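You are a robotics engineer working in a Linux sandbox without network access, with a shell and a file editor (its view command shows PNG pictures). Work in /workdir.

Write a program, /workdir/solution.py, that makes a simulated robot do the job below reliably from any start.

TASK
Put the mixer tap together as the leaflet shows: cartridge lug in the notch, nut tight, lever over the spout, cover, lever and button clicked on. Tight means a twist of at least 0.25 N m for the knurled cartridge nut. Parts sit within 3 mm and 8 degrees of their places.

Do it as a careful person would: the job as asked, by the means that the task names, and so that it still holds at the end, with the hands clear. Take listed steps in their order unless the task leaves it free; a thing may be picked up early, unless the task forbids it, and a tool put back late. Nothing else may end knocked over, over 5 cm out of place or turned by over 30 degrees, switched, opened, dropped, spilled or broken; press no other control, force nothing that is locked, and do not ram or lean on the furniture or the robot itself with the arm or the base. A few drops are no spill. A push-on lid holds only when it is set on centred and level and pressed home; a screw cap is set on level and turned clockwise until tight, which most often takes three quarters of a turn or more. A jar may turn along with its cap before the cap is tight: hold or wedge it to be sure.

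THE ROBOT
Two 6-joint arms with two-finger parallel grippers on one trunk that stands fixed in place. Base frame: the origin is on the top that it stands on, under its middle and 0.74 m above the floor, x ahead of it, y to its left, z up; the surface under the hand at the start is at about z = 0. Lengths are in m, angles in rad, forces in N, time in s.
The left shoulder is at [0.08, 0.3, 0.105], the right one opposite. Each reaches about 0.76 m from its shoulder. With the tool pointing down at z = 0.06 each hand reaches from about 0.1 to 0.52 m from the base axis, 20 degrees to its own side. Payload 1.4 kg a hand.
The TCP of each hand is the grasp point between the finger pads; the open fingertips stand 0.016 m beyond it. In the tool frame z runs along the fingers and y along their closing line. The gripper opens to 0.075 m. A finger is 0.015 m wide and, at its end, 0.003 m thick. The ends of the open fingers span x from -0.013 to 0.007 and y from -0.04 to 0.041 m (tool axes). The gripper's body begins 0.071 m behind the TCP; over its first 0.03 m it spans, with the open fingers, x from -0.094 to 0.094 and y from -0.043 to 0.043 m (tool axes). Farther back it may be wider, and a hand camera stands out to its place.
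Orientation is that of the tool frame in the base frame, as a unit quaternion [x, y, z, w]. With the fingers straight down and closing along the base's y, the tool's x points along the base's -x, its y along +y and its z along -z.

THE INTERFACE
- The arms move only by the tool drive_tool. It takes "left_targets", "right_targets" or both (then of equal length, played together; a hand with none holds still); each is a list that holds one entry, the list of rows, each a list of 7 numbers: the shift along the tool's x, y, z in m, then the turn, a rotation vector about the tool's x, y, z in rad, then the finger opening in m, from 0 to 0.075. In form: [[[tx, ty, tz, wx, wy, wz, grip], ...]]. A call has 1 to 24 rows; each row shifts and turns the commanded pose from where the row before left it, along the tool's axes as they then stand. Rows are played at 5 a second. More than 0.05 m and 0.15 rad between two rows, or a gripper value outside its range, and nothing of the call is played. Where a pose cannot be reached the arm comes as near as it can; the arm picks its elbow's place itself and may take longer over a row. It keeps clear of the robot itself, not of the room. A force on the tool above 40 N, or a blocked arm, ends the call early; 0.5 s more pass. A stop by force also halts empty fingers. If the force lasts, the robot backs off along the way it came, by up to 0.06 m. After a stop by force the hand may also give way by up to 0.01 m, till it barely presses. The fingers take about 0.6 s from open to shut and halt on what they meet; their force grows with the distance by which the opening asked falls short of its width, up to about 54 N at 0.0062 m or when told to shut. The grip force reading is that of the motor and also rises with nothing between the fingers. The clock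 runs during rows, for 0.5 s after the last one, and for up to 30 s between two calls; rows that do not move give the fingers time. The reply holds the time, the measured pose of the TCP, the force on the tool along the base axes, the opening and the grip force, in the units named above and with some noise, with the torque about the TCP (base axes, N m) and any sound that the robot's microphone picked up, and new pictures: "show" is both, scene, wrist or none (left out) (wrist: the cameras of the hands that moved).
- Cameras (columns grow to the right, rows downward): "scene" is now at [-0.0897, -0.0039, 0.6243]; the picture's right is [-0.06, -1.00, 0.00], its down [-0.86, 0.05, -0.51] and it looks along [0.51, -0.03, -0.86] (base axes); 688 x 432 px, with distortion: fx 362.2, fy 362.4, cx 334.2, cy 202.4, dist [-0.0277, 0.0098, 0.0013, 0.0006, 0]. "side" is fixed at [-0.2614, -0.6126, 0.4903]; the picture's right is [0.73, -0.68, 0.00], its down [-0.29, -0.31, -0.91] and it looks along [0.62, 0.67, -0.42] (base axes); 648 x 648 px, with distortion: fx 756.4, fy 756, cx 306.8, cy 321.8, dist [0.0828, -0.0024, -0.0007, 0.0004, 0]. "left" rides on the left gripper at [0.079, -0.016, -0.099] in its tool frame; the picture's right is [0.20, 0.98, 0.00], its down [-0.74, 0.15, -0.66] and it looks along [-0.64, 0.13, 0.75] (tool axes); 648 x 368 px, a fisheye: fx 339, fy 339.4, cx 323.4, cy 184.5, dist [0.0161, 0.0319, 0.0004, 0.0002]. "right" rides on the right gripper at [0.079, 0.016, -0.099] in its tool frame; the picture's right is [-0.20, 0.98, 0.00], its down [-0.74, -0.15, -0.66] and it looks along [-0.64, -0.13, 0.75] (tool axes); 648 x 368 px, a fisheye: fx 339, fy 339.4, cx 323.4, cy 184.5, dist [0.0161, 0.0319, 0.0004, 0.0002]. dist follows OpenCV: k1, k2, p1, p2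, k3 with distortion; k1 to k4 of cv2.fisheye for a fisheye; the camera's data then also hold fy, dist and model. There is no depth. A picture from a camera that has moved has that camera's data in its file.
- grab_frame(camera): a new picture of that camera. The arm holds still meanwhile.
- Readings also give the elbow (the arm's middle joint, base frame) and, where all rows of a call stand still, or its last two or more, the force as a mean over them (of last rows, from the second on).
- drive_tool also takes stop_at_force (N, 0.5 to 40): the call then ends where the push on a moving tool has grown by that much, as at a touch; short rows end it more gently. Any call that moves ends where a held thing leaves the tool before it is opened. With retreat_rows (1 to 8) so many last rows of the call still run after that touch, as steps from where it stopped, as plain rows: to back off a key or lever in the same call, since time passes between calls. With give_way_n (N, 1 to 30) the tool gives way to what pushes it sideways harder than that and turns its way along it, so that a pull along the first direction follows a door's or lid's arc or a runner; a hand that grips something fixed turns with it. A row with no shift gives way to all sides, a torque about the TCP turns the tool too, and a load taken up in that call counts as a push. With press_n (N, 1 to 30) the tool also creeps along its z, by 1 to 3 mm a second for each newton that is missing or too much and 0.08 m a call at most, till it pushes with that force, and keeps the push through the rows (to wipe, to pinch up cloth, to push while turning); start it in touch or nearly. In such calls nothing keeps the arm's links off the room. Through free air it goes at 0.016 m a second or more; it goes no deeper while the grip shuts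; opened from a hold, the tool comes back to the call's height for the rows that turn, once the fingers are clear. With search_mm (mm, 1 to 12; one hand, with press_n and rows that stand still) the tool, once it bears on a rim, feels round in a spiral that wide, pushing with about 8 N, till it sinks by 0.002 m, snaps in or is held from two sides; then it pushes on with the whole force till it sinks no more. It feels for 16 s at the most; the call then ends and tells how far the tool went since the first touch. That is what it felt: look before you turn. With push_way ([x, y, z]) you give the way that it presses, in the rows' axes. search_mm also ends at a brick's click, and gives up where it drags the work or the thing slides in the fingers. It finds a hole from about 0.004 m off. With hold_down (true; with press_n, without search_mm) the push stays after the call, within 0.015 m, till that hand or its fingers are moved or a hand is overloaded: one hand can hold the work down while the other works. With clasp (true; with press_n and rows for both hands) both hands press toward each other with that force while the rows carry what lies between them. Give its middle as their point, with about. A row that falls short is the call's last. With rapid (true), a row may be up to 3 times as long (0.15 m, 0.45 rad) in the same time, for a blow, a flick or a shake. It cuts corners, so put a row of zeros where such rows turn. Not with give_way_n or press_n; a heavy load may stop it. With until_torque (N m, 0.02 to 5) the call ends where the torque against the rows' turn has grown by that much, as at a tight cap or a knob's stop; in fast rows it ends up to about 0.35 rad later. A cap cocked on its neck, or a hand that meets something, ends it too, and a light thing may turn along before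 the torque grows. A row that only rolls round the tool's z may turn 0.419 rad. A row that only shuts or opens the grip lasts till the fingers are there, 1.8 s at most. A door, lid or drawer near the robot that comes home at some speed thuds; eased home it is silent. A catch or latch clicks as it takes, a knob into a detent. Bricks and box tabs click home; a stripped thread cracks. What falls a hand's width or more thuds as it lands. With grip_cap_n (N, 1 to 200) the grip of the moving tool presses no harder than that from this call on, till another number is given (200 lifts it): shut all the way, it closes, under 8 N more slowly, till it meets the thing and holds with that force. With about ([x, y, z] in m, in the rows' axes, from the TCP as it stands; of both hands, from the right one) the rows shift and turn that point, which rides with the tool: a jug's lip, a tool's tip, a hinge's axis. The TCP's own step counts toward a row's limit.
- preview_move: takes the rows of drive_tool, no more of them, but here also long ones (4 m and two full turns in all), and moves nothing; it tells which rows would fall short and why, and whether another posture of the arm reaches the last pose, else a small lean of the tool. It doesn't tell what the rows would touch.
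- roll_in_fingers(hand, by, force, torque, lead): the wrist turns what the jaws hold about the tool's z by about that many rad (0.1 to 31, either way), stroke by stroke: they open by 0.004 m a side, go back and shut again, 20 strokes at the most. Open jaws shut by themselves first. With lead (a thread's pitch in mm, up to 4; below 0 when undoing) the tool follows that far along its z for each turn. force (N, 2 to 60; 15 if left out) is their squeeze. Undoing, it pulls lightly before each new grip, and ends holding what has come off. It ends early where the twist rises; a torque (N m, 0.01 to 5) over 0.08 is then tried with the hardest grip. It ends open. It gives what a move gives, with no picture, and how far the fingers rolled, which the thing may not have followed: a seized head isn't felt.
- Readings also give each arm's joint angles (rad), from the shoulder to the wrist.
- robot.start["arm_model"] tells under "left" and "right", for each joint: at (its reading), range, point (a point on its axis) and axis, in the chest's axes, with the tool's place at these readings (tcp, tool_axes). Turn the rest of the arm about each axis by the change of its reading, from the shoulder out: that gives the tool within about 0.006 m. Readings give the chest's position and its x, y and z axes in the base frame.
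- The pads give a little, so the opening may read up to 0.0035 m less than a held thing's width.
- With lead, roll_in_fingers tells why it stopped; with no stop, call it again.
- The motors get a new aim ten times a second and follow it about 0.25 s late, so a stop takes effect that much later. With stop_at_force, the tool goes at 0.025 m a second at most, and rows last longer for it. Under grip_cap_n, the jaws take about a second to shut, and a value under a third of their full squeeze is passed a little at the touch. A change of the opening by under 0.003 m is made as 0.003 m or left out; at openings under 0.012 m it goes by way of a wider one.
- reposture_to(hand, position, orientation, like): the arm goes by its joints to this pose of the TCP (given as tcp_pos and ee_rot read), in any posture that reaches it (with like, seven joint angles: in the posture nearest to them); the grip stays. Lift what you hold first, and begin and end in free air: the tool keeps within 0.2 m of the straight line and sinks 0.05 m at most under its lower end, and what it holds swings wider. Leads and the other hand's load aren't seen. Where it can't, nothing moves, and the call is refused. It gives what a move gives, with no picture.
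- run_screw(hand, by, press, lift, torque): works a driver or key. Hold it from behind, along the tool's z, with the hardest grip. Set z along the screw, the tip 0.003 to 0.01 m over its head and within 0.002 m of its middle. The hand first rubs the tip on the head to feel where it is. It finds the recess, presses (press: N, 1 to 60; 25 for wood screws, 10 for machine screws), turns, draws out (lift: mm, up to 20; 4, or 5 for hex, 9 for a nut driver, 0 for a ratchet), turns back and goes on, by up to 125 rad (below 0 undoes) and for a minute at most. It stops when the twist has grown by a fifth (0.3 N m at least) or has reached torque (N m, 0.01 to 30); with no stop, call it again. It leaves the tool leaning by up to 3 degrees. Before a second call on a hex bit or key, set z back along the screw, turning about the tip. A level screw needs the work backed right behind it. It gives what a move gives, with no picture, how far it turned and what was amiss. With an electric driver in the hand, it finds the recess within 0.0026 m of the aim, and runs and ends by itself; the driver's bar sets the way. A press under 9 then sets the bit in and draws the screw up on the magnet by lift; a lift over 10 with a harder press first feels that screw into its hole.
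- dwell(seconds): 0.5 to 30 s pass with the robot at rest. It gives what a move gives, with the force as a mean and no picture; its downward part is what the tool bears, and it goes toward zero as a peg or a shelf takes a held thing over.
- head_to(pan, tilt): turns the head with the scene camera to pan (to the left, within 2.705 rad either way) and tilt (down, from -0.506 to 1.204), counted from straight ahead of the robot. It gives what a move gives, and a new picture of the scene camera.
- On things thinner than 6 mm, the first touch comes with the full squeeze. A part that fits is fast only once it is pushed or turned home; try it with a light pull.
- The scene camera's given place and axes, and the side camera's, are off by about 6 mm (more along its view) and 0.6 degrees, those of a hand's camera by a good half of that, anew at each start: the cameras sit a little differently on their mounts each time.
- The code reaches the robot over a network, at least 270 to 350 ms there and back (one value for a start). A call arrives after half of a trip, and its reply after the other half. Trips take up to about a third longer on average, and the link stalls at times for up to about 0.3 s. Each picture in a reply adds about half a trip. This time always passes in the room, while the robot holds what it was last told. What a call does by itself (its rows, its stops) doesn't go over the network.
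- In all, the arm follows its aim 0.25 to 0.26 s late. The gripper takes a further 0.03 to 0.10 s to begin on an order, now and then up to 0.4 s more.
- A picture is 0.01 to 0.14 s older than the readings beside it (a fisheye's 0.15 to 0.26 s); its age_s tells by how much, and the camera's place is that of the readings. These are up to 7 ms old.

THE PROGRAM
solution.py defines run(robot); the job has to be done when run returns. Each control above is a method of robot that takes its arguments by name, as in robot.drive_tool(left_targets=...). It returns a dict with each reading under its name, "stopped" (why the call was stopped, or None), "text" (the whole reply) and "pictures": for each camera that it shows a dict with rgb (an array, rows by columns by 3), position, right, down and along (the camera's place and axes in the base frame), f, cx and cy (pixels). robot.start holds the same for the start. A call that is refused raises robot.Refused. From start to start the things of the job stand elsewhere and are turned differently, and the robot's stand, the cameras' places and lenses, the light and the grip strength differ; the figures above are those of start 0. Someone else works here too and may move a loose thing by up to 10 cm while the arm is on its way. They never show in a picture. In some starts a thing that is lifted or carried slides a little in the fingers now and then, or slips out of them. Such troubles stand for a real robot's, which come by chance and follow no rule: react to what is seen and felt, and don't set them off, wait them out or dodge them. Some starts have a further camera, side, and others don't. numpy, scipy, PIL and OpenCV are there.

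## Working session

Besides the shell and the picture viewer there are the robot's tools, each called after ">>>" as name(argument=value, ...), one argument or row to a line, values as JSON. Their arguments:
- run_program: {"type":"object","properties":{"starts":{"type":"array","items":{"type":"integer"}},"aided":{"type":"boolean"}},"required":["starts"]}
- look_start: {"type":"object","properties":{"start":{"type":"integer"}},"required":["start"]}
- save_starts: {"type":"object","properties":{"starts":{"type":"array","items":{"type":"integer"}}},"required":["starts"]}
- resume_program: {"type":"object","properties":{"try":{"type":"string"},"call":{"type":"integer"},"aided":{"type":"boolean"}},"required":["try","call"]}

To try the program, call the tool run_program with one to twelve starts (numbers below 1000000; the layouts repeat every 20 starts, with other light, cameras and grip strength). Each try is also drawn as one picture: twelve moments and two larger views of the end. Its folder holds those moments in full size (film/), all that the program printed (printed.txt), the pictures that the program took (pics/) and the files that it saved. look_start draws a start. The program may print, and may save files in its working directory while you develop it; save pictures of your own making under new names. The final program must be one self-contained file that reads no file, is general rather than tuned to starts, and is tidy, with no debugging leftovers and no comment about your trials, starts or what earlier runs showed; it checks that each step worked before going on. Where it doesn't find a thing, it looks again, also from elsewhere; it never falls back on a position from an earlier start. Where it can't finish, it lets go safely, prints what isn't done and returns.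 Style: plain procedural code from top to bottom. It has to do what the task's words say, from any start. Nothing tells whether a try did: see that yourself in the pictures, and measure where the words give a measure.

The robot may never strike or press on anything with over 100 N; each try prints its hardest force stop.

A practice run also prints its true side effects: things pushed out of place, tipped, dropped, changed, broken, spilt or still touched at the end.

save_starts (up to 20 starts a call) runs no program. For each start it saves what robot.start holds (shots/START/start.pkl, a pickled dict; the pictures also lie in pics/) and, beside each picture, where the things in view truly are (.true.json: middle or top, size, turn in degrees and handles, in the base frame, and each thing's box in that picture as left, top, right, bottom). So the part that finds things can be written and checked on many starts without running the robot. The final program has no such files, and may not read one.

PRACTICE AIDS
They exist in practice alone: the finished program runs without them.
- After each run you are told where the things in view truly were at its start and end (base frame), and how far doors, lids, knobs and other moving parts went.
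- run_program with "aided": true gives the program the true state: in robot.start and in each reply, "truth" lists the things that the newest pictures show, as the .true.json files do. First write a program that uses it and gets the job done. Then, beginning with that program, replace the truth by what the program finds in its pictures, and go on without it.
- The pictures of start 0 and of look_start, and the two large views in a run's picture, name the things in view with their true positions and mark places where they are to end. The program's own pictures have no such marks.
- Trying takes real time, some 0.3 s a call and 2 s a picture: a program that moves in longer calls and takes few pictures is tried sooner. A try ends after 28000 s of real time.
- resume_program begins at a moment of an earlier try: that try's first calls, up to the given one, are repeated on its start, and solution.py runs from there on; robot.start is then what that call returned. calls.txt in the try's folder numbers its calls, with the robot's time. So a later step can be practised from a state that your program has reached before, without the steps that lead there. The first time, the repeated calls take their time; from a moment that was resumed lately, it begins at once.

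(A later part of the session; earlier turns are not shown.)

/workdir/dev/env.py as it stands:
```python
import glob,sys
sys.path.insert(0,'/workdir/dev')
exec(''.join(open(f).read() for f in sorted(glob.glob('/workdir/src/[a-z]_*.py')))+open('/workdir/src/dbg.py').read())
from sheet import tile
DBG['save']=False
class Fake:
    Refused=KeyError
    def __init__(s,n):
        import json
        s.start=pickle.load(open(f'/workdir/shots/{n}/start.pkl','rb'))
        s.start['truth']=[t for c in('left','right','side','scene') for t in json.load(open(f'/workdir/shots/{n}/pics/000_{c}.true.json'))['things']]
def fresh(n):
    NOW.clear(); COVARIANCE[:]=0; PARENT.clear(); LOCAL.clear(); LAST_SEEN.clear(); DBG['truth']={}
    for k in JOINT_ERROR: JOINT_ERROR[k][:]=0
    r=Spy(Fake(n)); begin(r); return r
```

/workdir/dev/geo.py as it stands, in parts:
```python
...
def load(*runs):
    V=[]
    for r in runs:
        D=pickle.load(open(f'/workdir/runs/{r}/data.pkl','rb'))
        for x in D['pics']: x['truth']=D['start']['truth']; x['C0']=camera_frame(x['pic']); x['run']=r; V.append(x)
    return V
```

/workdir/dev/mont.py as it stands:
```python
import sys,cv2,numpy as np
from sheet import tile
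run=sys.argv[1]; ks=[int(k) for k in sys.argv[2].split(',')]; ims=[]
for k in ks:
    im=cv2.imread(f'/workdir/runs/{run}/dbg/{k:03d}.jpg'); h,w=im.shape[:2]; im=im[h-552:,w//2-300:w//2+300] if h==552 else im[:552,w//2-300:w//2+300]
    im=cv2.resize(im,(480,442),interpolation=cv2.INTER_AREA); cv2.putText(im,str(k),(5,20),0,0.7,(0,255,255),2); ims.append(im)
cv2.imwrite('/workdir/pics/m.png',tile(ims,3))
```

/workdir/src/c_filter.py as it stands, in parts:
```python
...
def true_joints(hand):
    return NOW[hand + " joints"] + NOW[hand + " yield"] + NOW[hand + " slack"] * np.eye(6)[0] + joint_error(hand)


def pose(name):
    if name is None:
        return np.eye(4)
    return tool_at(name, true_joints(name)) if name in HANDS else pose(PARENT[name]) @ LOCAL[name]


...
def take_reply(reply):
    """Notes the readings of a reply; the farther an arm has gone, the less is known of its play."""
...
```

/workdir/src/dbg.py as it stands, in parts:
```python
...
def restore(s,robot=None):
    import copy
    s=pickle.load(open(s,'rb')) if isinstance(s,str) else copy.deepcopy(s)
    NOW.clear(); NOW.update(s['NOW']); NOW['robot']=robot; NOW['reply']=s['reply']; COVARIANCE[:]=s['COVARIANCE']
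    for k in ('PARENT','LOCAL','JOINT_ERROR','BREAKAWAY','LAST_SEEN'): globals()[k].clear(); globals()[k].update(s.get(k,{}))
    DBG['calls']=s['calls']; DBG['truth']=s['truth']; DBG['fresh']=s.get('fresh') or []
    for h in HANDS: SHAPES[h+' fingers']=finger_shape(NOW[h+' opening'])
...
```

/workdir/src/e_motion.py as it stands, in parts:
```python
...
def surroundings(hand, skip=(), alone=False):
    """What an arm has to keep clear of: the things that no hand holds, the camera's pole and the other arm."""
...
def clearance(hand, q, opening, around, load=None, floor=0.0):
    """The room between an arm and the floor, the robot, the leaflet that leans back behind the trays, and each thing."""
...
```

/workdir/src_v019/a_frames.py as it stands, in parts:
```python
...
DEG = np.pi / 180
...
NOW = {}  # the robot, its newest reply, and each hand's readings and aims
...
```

```bash
cd /workdir && show(){ awk -v a=$2 -v b=$3 '{c=substr($1,2)+0} c>=a&&c<=b' runs/$1/log.txt | sed 's/left tr [0-9./]*|\?//; s/right t [0-9./]*|\?//' | cut -c1-210; echo; }; declare -f show > dev/show.sh; show 023_start51 375 590
```

```text
c375     bear 0 1 rel [-0.1 -0.2 99.6] tilt 0.0 yaw 99.4 F [4.0, 1.8, 1.7] w 0.0563
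c375   -> rel [-0.1 -0.2 99.6] tilt 0.0 yaw 99.4 F [4.0, 1.8, 1.7] w 0.0563
c377   confirm cover right 0.1
c378     pic 60 right 0.1s: tap 0.68/30|cartrid 0.73/34|cover 0.71/105 e[ 0.2 -1.4  0.9] t0/0
c378   -> rel [  0.3   0.3 100.8] tilt 0.1 yaw -0.0 F [-1.1, -0.4, -0.3] w 0.0748
c378 == fit_part('lever',): sim 674s real 1050s cpu 50s pics 61
c378 fit_part lever
c379   pic 61 scene 0.1s: tap 0.73/175|cartrid 0.78/13|cover 0.74/90|lever 0.77/142 e[ 1.3 -2.  -0.2] y0 t0/0|button 0.77/65|rod 0.82/64
c379   fetch lever
c379     grip lever right lean 25 yaw -10
c381     pic 62 right 0.1s: tap 0.64/28|lever 0.65/115 e[ 1.5 -1.8 -0.1] y0 t0/0|button 0.78/64|rod 0.58/60
c383     pic 63 right 0.3s: tap 0.51/23|lever 0.53/129 e[ 1.4 -1.8 -0.1] y0 t0/0|button 0.78/64|rod 0.67/18
c390     pic 64 right 0.2s: tap 0.58/26|button 0.79/64|lever 0.67/104 e[ 1.5 -2.3  0.4] y1 t1/0
c392   pic 65 right 0.2s: cartrid 0.75/21|cover 0.71/56|lever 0.66/106 e[ 1.6 -1.   1.1] y1 t1/2
c392   line_up lever 0.157
c397     pic 66 right 0.3s: tap 0.42/15 e[-0.1 -0.8  0.1] y0 t0/0|cover 0.68/58|lever 0.66/106 e[ 1.5 -0.8  0.6] y1 t1/2
c403   -> rel [ -0.1  -0.1 156.6] tilt 0.0 yaw 0.0 F [0.7, 0.4, -0.3] w 0.0408
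c403   lower lever
c410     pic 67 right 0.3s: tap 0.52/20 e[-0.1 -0.8  0.1] y0 t0/0|cover 0.74/54|lever 0.67/106 e[ 2.  -0.2 -0.6] y0 t0/1
c413     bear 4 12 rel [  1.4   1.1 153.1] tilt 0.2 yaw -0.1 F [-0.1, -1.2, 2.1] w 0.0408
c414     bear 4 12 rel [  1.4   1.  152.8] tilt 0.0 yaw -0.3 F [-0.4, -0.8, 4.0] w 0.0408
c415     bear 4 12 rel [  1.3   1.  153. ] tilt 0.2 yaw -0.4 F [-0.2, 0.8, 5.7] w 0.0408
c415   TROUBLE fit_part lever the lever catches on the way in
c415 back_off
c417 == fit_part('lever',): sim 738s real 1136s cpu 52s pics 68
c417 fit_part lever
c418   pic 68 scene 0.1s: tap 0.74/175|cartrid 0.77/41|cover 0.75/134|button 0.75/62|rod 0.82/64
c420   pic 69 right 0.3s: tap 0.54/15 e[-0.  -0.8  0.1] y0 t0/0|cartrid 0.76/16|cover 0.67/68|lever 0.66/106 e[ 1.1 -0.7  0.3] y1 t3/4
c420   line_up lever 0.157
c425     pic 70 right 0.3s: tap 0.53/12 e[-0.  -0.8  0.1] y0 t0/0|cover 0.74/45|lever 0.64/105 e[ 2.4 -0.6 -0.8] y1 t0/1
c429   -> rel [ -0.1   0.  156.7] tilt 0.0 yaw -0.0 F [-0.3, 0.1, -1.8] w 0.0408
c429   lower lever
c436     pic 71 right 0.3s: tap 0.48/19 e[-0.  -0.8  0.1] y0 t0/0|cover 0.75/49|lever 0.65/105 e[ 1.9 -0.6 -0.9] y0 t1/0
c439     bear 4 12 rel [  1.2   0.2 152.5] tilt 0.1 yaw -0.2 F [0.9, 1.0, 6.5] w 0.0408
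c440     bear 4 12 rel [  1.3   0.1 152.4] tilt 0.1 yaw -0.3 F [0.1, -0.8, 4.0] w 0.0408
c441     bear 4 12 rel [  1.    0.3 152.5] tilt 0.2 yaw -0.5 F [-0.1, -1.6, 4.0] w 0.0408
c441   TROUBLE fit_part lever the lever catches on the way in
c441 back_off
c443 == fit_part('lever',): sim 778s real 1211s cpu 53s pics 72
c443 fit_part lever
c444   pic 72 scene 0.1s: tap 0.74/175|cartrid 0.77/41|cover 0.76/126|button 0.76/59|rod 0.82/64
c446   pic 73 right 0.3s: tap 0.54/14 e[-0.  -0.8  0.1] y0 t0/0|cartrid 0.76/16|cover 0.70/61|lever 0.67/104 e[ 1.6 -0.6  0.7] y1 t2/3
c446   line_up lever 0.157
c450     pic 74 right 0.2s: cartrid 0.77/15|cover 0.76/55|lever 0.66/105 e[ 2.4 -0.9  0.8] y0 t1/1
c456   -> rel [  1.8   0.7 154.2] tilt 0.5 yaw 0.0 F [0.6, 0.4, -1.5] w 0.0408
c456   lower lever
c461     pic 75 right 0.3s: tap 0.43/15 e[-0.  -0.9  0.1] y0 t0/0|cover 0.75/48|lever 0.65/105 e[ 2.4 -0.3 -0.8] y0 t0/0
c464     bear 4 12 rel [  1.8   0.2 152.5] tilt 0.2 yaw -0.3 F [-0.9, -0.6, 3.4] w 0.0408
c465     bear 4 12 rel [  2.    0.1 152.5] tilt 0.3 yaw -0.5 F [0.6, 0.2, 5.3] w 0.0408
c466     bear 4 12 rel [  2.    0.  152.4] tilt 0.4 yaw -0.6 F [1.0, 0.1, 5.3] w 0.0408
c466   TROUBLE fit_part lever the lever catches on the way in
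c466 back_off
c468 == fit_part('lever',): sim 817s real 1297s cpu 55s pics 76
c468 fit_part lever
c469   pic 76 scene 0.1s: tap 0.72/175|cartrid 0.77/40|cover 0.75/118|button 0.77/41|rod 0.82/64
c471   pic 77 right 0.2s: tap 0.59/20 e[ 0.1 -0.9  0.1] y0 t0/0|cartrid 0.77/13|cover 0.75/56|lever 0.62/104 e[ 1.7 -1.2  0.6] y-0 t3/3
c471   line_up lever 0.157
c474     pic 78 right 0.3s: tap 0.54/11 e[ 0.  -0.9  0.1] y0 t0/0|cover 0.74/51|lever 0.63/106 e[ 1.7 -0.6  0.1] y0 t0/0
c480   -> rel [  0.4  -1.5 156.2] tilt 0.5 yaw 0.2 F [0.1, 1.0, -0.5] w 0.0408
c480   lower lever
c494   -> rel [ -1.7   0.3 138.3] tilt 0.4 yaw -0.1 F [2.2, 1.0, 1.3] w 0.0408
c494   push_home lever
c495     bear 10 2 rel [ -1.1   0.8 137.2] tilt 0.3 yaw -0.2 F [1.4, 1.6, 9.4] w 0.0406
c496     bear 15 2 rel [ -1.    0.8 136.6] tilt 0.3 yaw -0.2 F [1.0, 0.7, 14.6] w 0.0406
c497     ! drive_tool heard: snap
c497     bear 20 2 rel [ -0.4   1.2 135.3] tilt 0.5 yaw -0.2 F [0.7, -0.1, 19.4] w 0.0408
c498     bear 10.0 1 rel [ -1.7   0.6 136.1] tilt 0.3 yaw -0.2 F [2.1, 0.7, 8.9] w 0.0408
c499     bear 0 1 rel [ -2.1  -0.  137.1] tilt 0.4 yaw -0.2 F [0.4, -0.2, -1.3] w 0.0408
c499   -> rel [ -2.1  -0.  137.1] tilt 0.4 yaw -0.2 F [0.4, -0.2, -1.3] w 0.0408
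c501   confirm lever right 0.138
c502     pic 79 right 0.1s: cover 0.74/45|lever 0.68/112 e[ 1.1 -0.4 -0.5] y-0 t1/0
c502   -> rel [ -1.4   0.7 137.5] tilt 0.6 yaw -0.7 F [-0.3, 0.1, 0.5] w 0.0748
c502 == fit_part('button',): sim 860s real 1390s cpu 56s pics 80
c502 fit_part button
c503   pic 80 scene 0.1s: tap 0.73/169|cover 0.76/56|lever 0.77/134|button 0.76/59 e[ 1.2 -1.8 -0. ] t0/0|rod 0.82/64
c503   fetch button
c503     grip button right lean 25 yaw -63
c505     pic 81 right 0.1s: button 0.78/65 e[ 1.2 -1.8 -0. ] t0/0|rod 0.60/66
c507     pic 82 right 0.1s: button 0.75/65 e[ 1.2 -1.8 -0. ] t0/0|rod 0.60/66
c514     pic 83 right 0.2s: rod 0.60/66|button 0.76/42 e[ 1.5 -2.7  0.2] t1/0
c516   pic 84 right 0.2s: tap 0.76/12 e[ 0.1 -0.9  0.1] y0 t0/0|cover 0.62/52|lever 0.64/112|button 0.77/42 e[ 1.  -1.1  0.5] t1/4
c516   line_up button 0.17200000000000001
c521     pic 85 right 0.2s: tap 0.75/12 e[ 0.1 -0.9  0.1] y0 t0/0|cover 0.61/57|lever 0.71/82|button 0.79/42 e[ 0.2 -0.5  0.8] t0/3
c525   -> rel [  0.2  -0.4 171.9] tilt 0.2 yaw -160.9 F [1.0, 0.2, 0.8] w 0.0175
c525   lower button
c531   -> rel [ -1.   -0.1 164.2] tilt 0.2 yaw -160.7 F [1.1, 0.7, 2.4] w 0.0175
c531   push_home button
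c532     bear 10 2 rel [ -0.3   0.7 163.2] tilt 0.3 yaw -160.8 F [1.7, -0.2, 9.2] w 0.0175
c533     bear 15 2 rel [ -0.    0.8 162.3] tilt 0.4 yaw -160.8 F [1.8, -0.8, 13.9] w 0.0175
c534     ! drive_tool heard: snap
c534     bear 20 2 rel [  0.8   1.8 160.4] tilt 0.8 yaw -160.9 F [0.2, 0.2, 19.4] w 0.0175
c535     bear 10.0 1 rel [ -0.2   1.  161.8] tilt 0.4 yaw -160.9 F [0.6, -3.4, 7.7] w 0.0175
c536     bear 0 1 rel [ -0.8  -0.1 162.9] tilt 0.2 yaw -160.8 F [0.9, -1.2, -1.5] w 0.0175
c536   -> rel [ -0.8  -0.1 162.9] tilt 0.2 yaw -160.8 F [0.9, -1.2, -1.5] w 0.0175
c538   confirm button right 0.163
c539     pic 86 right 0.1s: cover 0.65/24|lever 0.69/69|button 0.71/64 e[ 0.  -1.4  1.2] t1/0
c539   -> rel [ -0.1   0.8 164.1] tilt 0.7 yaw 0.0 F [0.9, -0.8, 0.2] w 0.0748
c539 == fit_part('rod',): sim 917s real 1484s cpu 58s pics 87
c539 fit_part rod
c540   pic 87 scene 0.1s: tap 0.73/170|cover 0.75/56|lever 0.79/119|button 0.76/65|rod 0.82/64 e[ 0.6 -1.3 -0.1] t0/0
c540   fetch rod
c540     grip rod right lean 25 yaw -57
c542     pic 88 right 0.1s: rod 0.70/64 e[ 0.6 -1.4 -0.1] t0/0
c544     pic 89 right 0.1s: rod 0.62/64 e[ 0.7 -1.4 -0.1] t0/0
c551     pic 90 right 0.2s: rod 0.67/72 e[ 0.6 -0.9 -0.4] t0/0
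c554   pic 91 right 0.2s: lever 0.70/54|button 0.71/64|rod 0.74/62 e[ 0.4 -1.   0.2] t0/2
c554   line_up rod 0.07500000000000001
c559     BADFIT rod  e[-0.3 -0.4  1.3] t1/5 pic 92
c559     pic 92 right 0.2s: tap 0.68/14 e[ 0.  -0.9  0.1] y0 t0/0|cover 0.67/24|lever 0.67/70|button 0.72/64|rod 0.76/46 e[-0.3 -0.4  1.3] t1/5
c565   -> rel [-40.2   0.4  70.3] tilt 0.8 yaw 149.3 F [-0.1, -0.8, -0.6] w 0.0127
c565   lower rod
c575   -> rel [-40.9   0.4  54.1] tilt 0.6 yaw 149.2 F [2.3, 2.1, 1.7] w 0.0127
c577   confirm rod right 0.035
c578     pic 93 right 0.2s: lever 0.76/45|button 0.73/64|rod 0.31/27 e[17.2  0.3 15.1] t0/141
c581     pic 94 right 0.3s: tap 0.68/93|cover 0.55/73|lever 0.60/98|button 0.76/55|rod 0.31/36 e[17.2  0.3 15.1] t0/141
c583     pic 95 right 0.3s: tap 0.79/52|cover 0.52/54|lever 0.67/74|button 0.71/65|rod 0.16/9 e[17.2  0.4 15.1] t0/141
c585     pic 96 right 0.1s: tap 0.70/42|cover 0.67/56|lever 0.64/101|button 0.70/65
c585     LOSE rod [0.318, 0.03, 0.035] yaw -140 tilt 0 pic 96
c585   TROUBLE fit_part rod the rod is not on the tap
c585 back_off
c585 == fit_part('rod',): sim 997s real 1577s cpu 62s pics 97
c585 fit_part rod
c586   pic 97 scene 0.1s: tap 0.60/96|lever 0.77/34
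c589   pic 98 left 1.0s: tap 0.71/190|cover 0.71/51|lever 0.73/67
```

```bash
cd /workdir && . dev/show.sh; show 023_start50 385 470; show 023_start45 488 560
```

```text
c385     bear 0 1 rel [  1.1  -0.6 138.2] tilt 0.2 yaw -0.1 F [-1.6, -1.1, -5.0] w 0.041
c385   -> rel [  1.1  -0.6 138.2] tilt 0.2 yaw -0.1 F [-1.6, -1.1, -5.0] w 0.041
c387   confirm lever right 0.138
c388     pic 63 right 0.1s: cover 0.72/44|lever 0.76/133 e[ 2.1  0.7 -0. ] y-0 t0/0
c388   -> rel [  0.9  -0.5 138. ] tilt 0.3 yaw -0.4 F [-1.0, 0.5, -0.1] w 0.0745
c388 == fit_part('button',): sim 669s real 1053s cpu 46s pics 64
c388 fit_part button
c389   pic 64 scene 0.2s: tap 0.77/223|cover 0.75/99|lever 0.72/112|button 0.77/65 e[-0.3  0.3 -0.1] t0/0|rod 0.82/64
c389   fetch button
c389     grip button right lean 25 yaw 64
c391     pic 65 right 0.1s: tap 0.59/107|button 0.81/64 e[-0.3  0.3 -0.1] t0/0|rod 0.72/64
c393     pic 66 right 0.1s: tap 0.59/48|button 0.79/64 e[-0.3  0.3 -0.1] t0/0|rod 0.81/23
c398   TROUBLE fit_part button the fingers missed the button
c398 back_off
c401 == fit_part('button',): sim 690s real 1067s cpu 47s pics 67
c401 fit_part button
c402   pic 67 scene 0.2s: tap 0.76/223|cover 0.74/99|lever 0.75/148|button 0.55/65 e[-4.4 -3.7 -0.1] t0/0|rod 0.78/64
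c402   fetch button
c402     grip button right lean 25 yaw 64
c404     pic 68 right 0.2s: tap 0.61/107|button 0.54/64 e[-4.3 -3.7 -0.1] t0/0|rod 0.72/64
c406     pic 69 right 0.2s: tap 0.60/55|button 0.51/64 e[-4.3 -3.8 -0.1] t0/0|rod 0.80/23
c410     SLID button [-2.8  0.2 -0.6  0.3  0.1 -0.2] 0.78 pic 70
c410     pic 70 right 0.2s: tap 0.57/120|rod 0.78/64|button 0.78/42 e[-1.5 -2.4  1.7] t0/0
c412   pic 71 right 0.2s: tap 0.75/11 e[ 1.5 -0.2  0. ] y0 t0/0|cover 0.75/57|lever 0.74/130|button 0.79/42 e[-2.2 -1.3  2.5] t1/1
c412   line_up button 0.17200000000000001
c415     pic 72 right 0.2s: tap 0.77/16 e[ 1.5 -0.2  0. ] y0 t0/0|cover 0.76/77|lever 0.78/80|button 0.77/42 e[-1.5 -1.   2.6] t0/0
c421   -> rel [  0.2   0.5 172.7] tilt 0.1 yaw 20.9 F [1.4, 0.0, 0.4] w 0.0175
c421   lower button
c426     pic 73 right 0.2s: tap 0.76/13 e[ 1.5 -0.2  0. ] y0 t0/0|cover 0.76/78|lever 0.75/76|button 0.76/43 e[-1.4 -0.7  2.3] t1/0
c429     bear 4 12 rel [ -0.2  -0.1 170.9] tilt 0.2 yaw 21.2 F [0.6, 0.2, 3.1] w 0.0175
c430     bear 4 12 rel [ -0.1  -0.1 171. ] tilt 0.2 yaw 21.2 F [1.8, 0.4, 3.7] w 0.0175
c431     bear 4 12 rel [ -0.2  -0.  170.9] tilt 0.4 yaw 21.1 F [0.8, 0.0, 3.5] w 0.0175
c431   TROUBLE fit_part button the button catches on the way in
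c431 back_off
c433 == fit_part('button',): sim 741s real 1137s cpu 49s pics 74
c433 fit_part button
c434   pic 74 scene 0.1s: tap 0.77/223|cover 0.74/99|lever 0.75/148|rod 0.82/64
c436   pic 75 right 0.2s: tap 0.77/13 e[ 1.5 -0.2  0. ] y0 t0/0|cover 0.74/71|lever 0.72/113|button 0.80/42 e[-1.8 -0.6  2.6] t1/1
c436   line_up button 0.17200000000000001
c440     pic 76 right 0.2s: tap 0.76/19 e[ 1.5 -0.2  0. ] y0 t0/0|cover 0.77/77|lever 0.78/76|button 0.78/42 e[-1.3 -0.9  2.1] t0/0
c446   -> rel [  0.1   0.3 172.3] tilt 0.1 yaw 20.4 F [0.3, -1.0, -1.0] w 0.0175
c446   lower button
c453     pic 77 right 0.2s: tap 0.74/16 e[ 1.5 -0.2  0. ] y0 t0/0|cover 0.76/78|lever 0.77/79|button 0.77/42 e[-1.1 -0.4  1.8] t1/1
c456     bear 4 12 rel [ -2.2  -2.2 166.6] tilt 1.2 yaw 19.9 F [-1.1, -0.6, 1.2] w 0.0175
c459     pic 78 right 0.2s: tap 0.74/22 e[ 1.5 -0.2  0. ] y0 t0/0|cover 0.75/81|lever 0.77/78|button 0.76/42 e[-1.1 -0.9  2.4] t0/1
c462     bear 4 12 rel [ -2.   -0.9 166. ] tilt 0.6 yaw 20.1 F [0.9, 0.4, 3.2] w 0.0175
c462   -> rel [ -2.   -0.9 166. ] tilt 0.6 yaw 20.1 F [0.9, 0.4, 3.2] w 0.0175
c462   push_home button
c463     bear 10 2 rel [ -2.2  -1.1 165.1] tilt 0.7 yaw 20.1 F [0.0, 0.9, 7.4] w 0.0175
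c464     bear 15 2 rel [ -2.5  -1.5 164.4] tilt 0.8 yaw 20.0 F [0.5, 0.1, 15.4] w 0.0175
c465     ! drive_tool heard: snap
c465     bear 20 2 rel [ -3.1  -2.2 162.6] tilt 1.2 yaw 20.0 F [-2.0, -1.0, 17.2] w 0.0175
c466     bear 10.0 1 rel [ -2.8  -1.6 164.1] tilt 0.9 yaw 20.0 F [-1.7, 0.1, 6.0] w 0.0175
c467     bear 0 1 rel [ -2.2  -0.9 165.5] tilt 0.6 yaw 20.1 F [-0.2, -0.4, -1.8] w 0.0175
c467   -> rel [ -2.2  -0.9 165.5] tilt 0.6 yaw 20.1 F [-0.2, -0.4, -1.8] w 0.0175
c469   confirm button right 0.163
c470     pic 79 right 0.1s: tap 0.77/13|cover 0.80/25|lever 0.76/114|button 0.74/64 e[0.7 0.7 0.9] t0/0
c470   -> rel [  0.1  -0.5 163.9] tilt 0.3 yaw 0.0 F [0.4, -0.7, -0.4] w 0.0745
c470 == fit_part('rod',): sim 791s real 1235s cpu 50s pics 80
c470 fit_part rod

c488   confirm lever right 0.138
c489     pic 64 right 0.2s: cover 0.75/32|lever 0.50/142 e[ 0.3  0.6 -0.1] y0 t0/0|rod 0.79/66
c491     pic 65 right 0.2s: tap 0.74/164|cover 0.66/86|lever 0.73/146 e[ 0.7  0.3 -1. ] y-1 t0/0
c491   -> rel [  0.4  -0.1 137.1] tilt 0.3 yaw -1.4 F [-0.1, -0.6, 0.0] w 0.075
c491 == fit_part('button',): sim 792s real 1330s cpu 44s pics 66
c491 fit_part button
c492   pic 66 scene 0.1s: tap 0.72/207|cover 0.75/91|lever 0.66/44|button 0.74/65 e[0.2 0.8 0. ] t0/0|rod 0.79/64
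c492   fetch button
c492     grip button right lean 25 yaw 81
c495     pic 67 right 0.1s: tap 0.59/149|button 0.75/64 e[0.2 0.8 0. ] t0/0|rod 0.76/66
c497     pic 68 right 0.2s: tap 0.48/104|button 0.78/64 e[ 0.2  0.7 -0. ] t0/0|rod 0.80/66
c504     pic 69 right 0.2s: tap 0.58/50|rod 0.75/66|button 0.78/45 e[ 0.3 -0.3  0.6] t1/1
c506   pic 70 right 0.2s: tap 0.80/36 e[ 0.9  0.4 -0.1] y-1 t0/0|cover 0.70/47|lever 0.74/146|button 0.80/45 e[-0.6 -0.5  0.8] t1/0
c506   line_up button 0.17200000000000001
c511     pic 71 right 0.2s: tap 0.81/47 e[ 0.9  0.4 -0.1] y-1 t0/0|cover 0.71/77|lever 0.76/114|button 0.81/45 e[0.1 0.  1.4] t0/2
c517   -> rel [  0.    0.8 170.6] tilt 0.3 yaw 80.4 F [-1.4, -2.0, -1.6] w 0.0175
c517   lower button
c522     pic 72 right 0.2s: tap 0.79/45 e[ 0.9  0.4 -0.1] y-1 t0/0|cover 0.71/77|lever 0.77/114|button 0.79/45 e[ 0.2 -0.5  1. ] t1/1
c525     bear 4 12 rel [  0.7   2.2 169.7] tilt 0.3 yaw 80.3 F [0.7, 1.5, 4.7] w 0.0175
c526     bear 4 12 rel [  1.1   2.3 169.4] tilt 0.5 yaw 80.0 F [1.3, 0.8, 6.1] w 0.0175
c527     bear 4 12 rel [  1.    2.4 169.4] tilt 0.4 yaw 79.5 F [1.5, 0.6, 6.6] w 0.0175
c527   TROUBLE fit_part button the button catches on the way in
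c527 back_off
c529 == fit_part('button',): sim 857s real 1434s cpu 46s pics 73
c529 fit_part button
c530   pic 73 scene 0.1s: tap 0.72/222|cover 0.76/98|lever 0.74/148|rod 0.79/46
c532   pic 74 right 0.2s: tap 0.81/40 e[ 0.9  0.4 -0.1] y-1 t0/0|cover 0.73/67|lever 0.73/144|button 0.80/45 e[-0.8  0.2  1.8] t1/3
c532   line_up button 0.17200000000000001
c537     pic 75 right 0.2s: tap 0.81/45 e[ 0.9  0.4 -0.1] y-1 t0/0|cover 0.71/74|lever 0.73/118|button 0.79/45 e[-0.1 -0.2  1.5] t0/2
c543   -> rel [ -1.5   1.3 171.6] tilt 0.1 yaw 70.2 F [-2.2, -1.4, -2.5] w 0.0175
c543   lower button
c549   -> rel [ -0.7   0.5 165.4] tilt 0.2 yaw 70.1 F [-2.5, -1.6, 2.2] w 0.0175
c549   push_home button
c550     bear 10 2 rel [ -0.5  -0.2 164. ] tilt 0.5 yaw 70.0 F [-0.9, -1.9, 7.0] w 0.0175
c551     bear 15 2 rel [ -0.5  -0.3 163.2] tilt 0.9 yaw 70.0 F [-0.7, -2.4, 11.8] w 0.0175
c552     ! drive_tool heard: snap
c552     bear 20 2 rel [ -0.7  -1.1 161.5] tilt 1.3 yaw 70.0 F [-0.7, -1.2, 17.0] w 0.0175
c553     bear 10.0 1 rel [ -0.6  -0.5 162.8] tilt 1.0 yaw 70.0 F [-0.1, -2.2, 7.1] w 0.0175
c554     bear 0 1 rel [ -0.6  -0.1 164.4] tilt 0.7 yaw 70.1 F [-2.5, -2.2, -3.6] w 0.0175
c554   -> rel [ -0.6  -0.1 164.4] tilt 0.7 yaw 70.1 F [-2.5, -2.2, -3.6] w 0.0175
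c556   confirm button right 0.163
c557     pic 76 right 0.1s: tap 0.82/26|cover 0.69/15|lever 0.74/104|button 0.77/55 e[ 0.6 -0.   0.8] t0/0
c557   -> rel [ -0.1   0.  164. ] tilt 0.2 yaw -0.0 F [-0.7, -0.1, -0.4] w 0.075
c557 == fit_part('rod',): sim 894s real 1507s cpu 47s pics 77
c557 fit_part rod
c558   pic 77 scene 0.1s: tap 0.72/222|cover 0.76/98|lever 0.78/127|button 0.67/59|rod 0.77/64 e[ 0.1  0.6 -0.2] t0/0
c558   fetch rod
c558     grip rod right lean 20 yaw -34
c560     pic 78 right 0.1s: rod 0.79/62 e[ 0.1  0.6 -0.2] t0/0
```

```bash
cd /workdir && cat > dev/calls.py <<'E'
exec(open("/workdir/dev/env.py").read())
run,a,b,hand=sys.argv[1],int(sys.argv[2]),int(sys.argv[3]),sys.argv[4]
log=pickle.load(open(f'/workdir/runs/{run}/log.pkl','rb'))
pk={}
for f in sorted(glob.glob(f'/workdir/runs/{run}/dbg/*.pkl')):
    k=int(f[-7:-4]); 
    s=pickle.load(open(f,'rb'))['state']
    if s['calls']>b+5: break
    if s['calls']>=a-30: pk[s['calls']]=s
restore(pk[max([c for c in pk if c<=a] or [min(pk)])])
for e in log:
    if a<=e['call']<=b and 'time_s' in e['r']:
        if e['call']-1 in pk: restore(pk[e['call']-1])
        r=e['r']; take_reply(r); q=NOW[hand+' joints']; rows=e['k'].get(hand+'_targets',[[]])[0]
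        cl=clearance(hand,true_joints(hand),NOW[hand+' opening'],surroundings(hand),None)
        print(e['call'],e['n'][:5],len(rows),f"t{r['time_s']:.0f}",(q/DEG).round(1),'tcp',(pose(hand)[:3,3]*1000).round(1),'F',r[hand+'_wrist_force'],'w',r[hand+'_gripper_width'],'g',r[hand+'_grasp_force'],'cl',round(cl.min()*1000),cl.argmin(),{k:v for k,v in e['k'].items() if 'targets' not in k and k not in('position','like','orientation')} or '')
E
python3 dev/calls.py 023_start50 390 409 right; python3 dev/calls.py 023_start51 548 577 right; cd dev; python3 mont.py 023_start51 90,91,92,93,94,95
```

```text
390 drive 14 t675 [ -9.2  -7.2 122.5  57.8  24.8  71.2] tcp [ 309.4 -309.1   73.9] F [0.5, 0.1, 0.4] w 0.0449 g 0.1 cl 44 11 
392 drive 9 t678 [ -9.2  -4.3 130.6  46.9  24.8  71.3] tcp [ 308.6 -308.6   29. ] F [0.0, 0.4, 0.3] w 0.0449 g 0.0 cl 9 11 
394 drive 2 t680 [ -8.9  -3.7 131.6  46.1  25.5  71.3] tcp [ 305.7 -305.8   23. ] F [0.4, -0.5, -1.8] w 0.0449 g 0.1 cl 6 11 
395 drive 2 t681 [ -8.9  -4.9 130.8  46.   25.4  71.3] tcp [ 312.  -307.    31.1] F [-1.3, 0.0, -0.5] w 0.0449 g 0.0 cl 7 11 
396 drive 2 t682 [ -9.   -3.7 131.6  45.8  25.4  71.3] tcp [ 306.7 -306.1   22.8] F [-0.2, 0.4, -0.9] w 0.0449 g 0.1 cl 7 11 
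397 drive 2 t684 [ -9.   -5.  130.9  46.6  25.4  71.3] tcp [ 309.2 -306.5   30.8] F [-0.8, 0.2, 0.1] w 0.0449 g 0.0 cl 10 11 
398 drive 2 t685 [ -9.1  -5.1 130.4  46.9  25.   71.3] tcp [ 310.8 -308.    33.2] F [-0.3, 0.8, 0.8] w 0.0 g 32.2 cl 2 11 {'grip_cap_n': 200.0}
399 drive 2 t686 [ -9.2  -5.1 130.4  47.   25.   71.3] tcp [ 310.5 -308.3   33.3] F [0.2, 0.5, -0.5] w 0.0 g 32.3 cl 2 11 
400 drive 2 t688 [ -9.2  -5.1 130.3  47.   25.   71.3] tcp [ 310.7 -308.4   33.5] F [0.0, 0.7, -0.5] w 0.014 g 0.0 cl 2 11 
401 drive 6 t690 [ -9.1  -8.2 122.   58.2  25.   71.2] tcp [ 310.7 -308.7   80.2] F [0.0, 0.4, -1.0] w 0.014 g 0.0 cl 49 11 
403 drive 3 t693 [ -9.   -7.6 122.9  57.7  25.   71.2] tcp [ 308.4 -308.4   74.1] F [-0.3, 0.0, 1.5] w 0.0449 g 0.0 cl 45 11 
405 drive 9 t696 [ -9.   -4.3 130.5  47.   25.   71.3] tcp [ 308.8 -308.1   29.4] F [-0.4, 0.0, 0.9] w 0.0449 g 0.1 cl 9 11 
407 drive 2 t698 [ -9.1  -3.7 131.1  46.3  25.5  71.3] tcp [ 307.8 -306.4   25.1] F [-1.0, 0.9, -0.3] w 0.0449 g 0.0 cl 8 11 
408 drive 2 t700 [ -9.   -3.8 131.1  46.3  25.4  71.3] tcp [ 307.9 -306.6   25.3] F [0.8, -0.1, 0.9] w 0.0175 g 50.9 cl -5 11 {'grip_cap_n': 200.0}
409 drive 6 t702 [ -9.1  -7.2 122.9  57.7  25.5  71.2] tcp [ 308.2 -306.8   72.4] F [-0.1, 0.2, -1.3] w 0.0175 g 50.9 cl 41 11 
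548 drive 2 t934 [  5.4   1.4 107.5  61.5 -24.4 -58.5] tcp [ 357.6 -305.2  106.7] F [0.1, 1.0, 1.0] w 0.0394 g 0.0 cl 7 12 
549 drive 2 t936 [  5.4   1.4 107.6  61.5 -24.4 -58.5] tcp [ 357.4 -305.2  106.4] F [0.1, 0.4, 0.3] w 0.0129 g 23.9 cl -7 12 {'grip_cap_n': 25.0}
550 drive 6 t938 [  5.5   1.4  98.9  71.5 -24.4 -58.5] tcp [ 352.  -305.8  144.3] F [-0.6, -0.9, -1.1] w 0.0127 g 24.1 cl 28 12 
552 drive 24 t945 [47.1 20.2 55.  77.5  8.6 37. ] tcp [334.1   4.8 245.8] F [-1.2, -2.6, -2.5] w 0.0127 g 23.6 cl 65 11 
553 drive 5 t947 [49.3 28.4 53.7 81.6 13.5 39.3] tcp [315.4  26.6 191.4] F [-2.4, -2.0, -2.9] w 0.0127 g 22.6 cl 20 10 
555 drive 5 t950 [49.3 27.5 60.2 77.5 13.5 39.2] tcp [314.3  25.  168.4] F [2.8, 1.5, 0.5] w 0.0127 g 23.5 cl 7 10 
556 drive 2 t951 [49.3 27.6 60.  77.5 13.4 39. ] tcp [314.6  25.4 169.1] F [0.9, 1.4, 0.6] w 0.0127 g 23.0 cl 8 10 
557 drive 2 t952 [49.3 27.5 59.6 77.5 13.4 39. ] tcp [315.3  26.2 171.4] F [1.6, 2.6, 0.6] w 0.0127 g 23.5 cl 9 10 
558 drive 2 t954 [49.3 27.5 59.5 77.5 13.4 39.1] tcp [315.6  26.6 172.4] F [2.2, 1.1, 1.0] w 0.0127 g 23.0 cl 10 10 
560 drive 2 t956 [49.1 27.2 59.6 76.9 13.6 39. ] tcp [316.2  28.4 174.1] F [2.3, 2.4, 3.1] w 0.0127 g 23.9 cl 12 10 
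561 drive 2 t957 [49.1 27.2 59.6 76.9 13.6 39.1] tcp [316.2  28.3 174.1] F [2.8, 1.9, 3.2] w 0.0127 g 23.8 cl 12 10 
562 drive 2 t958 [49.1 27.2 59.6 76.9 13.5 39.1] tcp [316.4  28.1 174.1] F [2.9, 2.6, 3.7] w 0.0127 g 23.6 cl 12 10 
563 drive 2 t959 [49.  27.2 59.6 76.9 13.5 39.1] tcp [316.7  27.9 174.1] F [1.8, 2.7, 3.9] w 0.0127 g 24.3 cl 12 10 
564 drive 2 t961 [49.1 27.2 59.9 76.9 13.5 39. ] tcp [316.2  27.4 172.7] F [2.8, 1.5, 1.7] w 0.0127 g 23.6 cl 11 10 
565 drive 2 t962 [49.1 27.3 59.9 77.  13.5 39.1] tcp [316.   27.1 172.1] F [-0.1, -0.8, -0.6] w 0.0127 g 23.7 cl 11 10 
566 drive 2 t963 [49.1 26.8 62.5 75.7 13.5 39. ] tcp [314.2  25.  163.2] F [0.3, 0.0, -1.3] w 0.0127 g 23.3 cl 5 10 
567 drive 2 t964 [49.2 26.8 61.8 75.3 13.5 39.1] tcp [316.7  27.8 167.2] F [1.3, 1.2, 0.0] w 0.0127 g 23.3 cl 10 10 
568 drive 2 t966 [49.2 26.8 62.7 74.8 13.5 39. ] tcp [316.3  27.3 163.1] F [1.8, 0.9, 1.0] w 0.0127 g 23.4 cl 7 10 
569 drive 2 t967 [49.2 26.7 62.7 74.6 13.5 39.1] tcp [316.8  27.8 164.1] F [1.2, 0.9, 0.3] w 0.0127 g 23.4 cl 8 10 
570 drive 2 t968 [49.2 26.7 63.6 74.1 13.5 39. ] tcp [316.2  27.2 160.1] F [0.5, 0.0, 0.6] w 0.0127 g 23.3 cl 7 10 
571 drive 2 t970 [49.2 26.2 63.7 73.7 13.5 39.1] tcp [316.8  27.9 163. ] F [2.8, 2.1, 1.4] w 0.0127 g 23.8 cl 8 10 
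572 drive 2 t971 [49.2 26.3 64.9 73.2 13.5 39.1] tcp [315.9  26.8 157.1] F [-0.7, -0.5, -0.2] w 0.0127 g 23.8 cl 5 10 
573 drive 2 t972 [49.2 26.2 64.1 73.1 13.5 39.1] tcp [317.6  28.7 161.4] F [0.8, 0.6, 1.0] w 0.0127 g 23.6 cl 9 10 
574 drive 2 t973 [49.2 26.3 65.3 72.7 13.5 39.1] tcp [316.4  27.2 155.4] F [1.0, 1.1, 0.2] w 0.0127 g 22.8 cl 4 10 
575 drive 2 t975 [49.2 26.  65.7 72.3 13.5 39. ] tcp [316.3  27.3 155.7] F [2.3, 2.1, 1.7] w 0.0127 g 23.0 cl 4 10 
576 drive 2 t976 [49.2 26.  65.9 72.1 13.5 39. ] tcp [316.7  27.6 154.9] F [0.7, 0.6, 0.1] w 0.0237 g 0.0 cl 1 10 
577 drive 6 t978 [49.1 29.3 50.  84.2 13.5 39. ] tcp [314.7  26.  200.8] F [-2.0, -3.5, -2.5] w 0.0237 g 0.1 cl 24 11 
```

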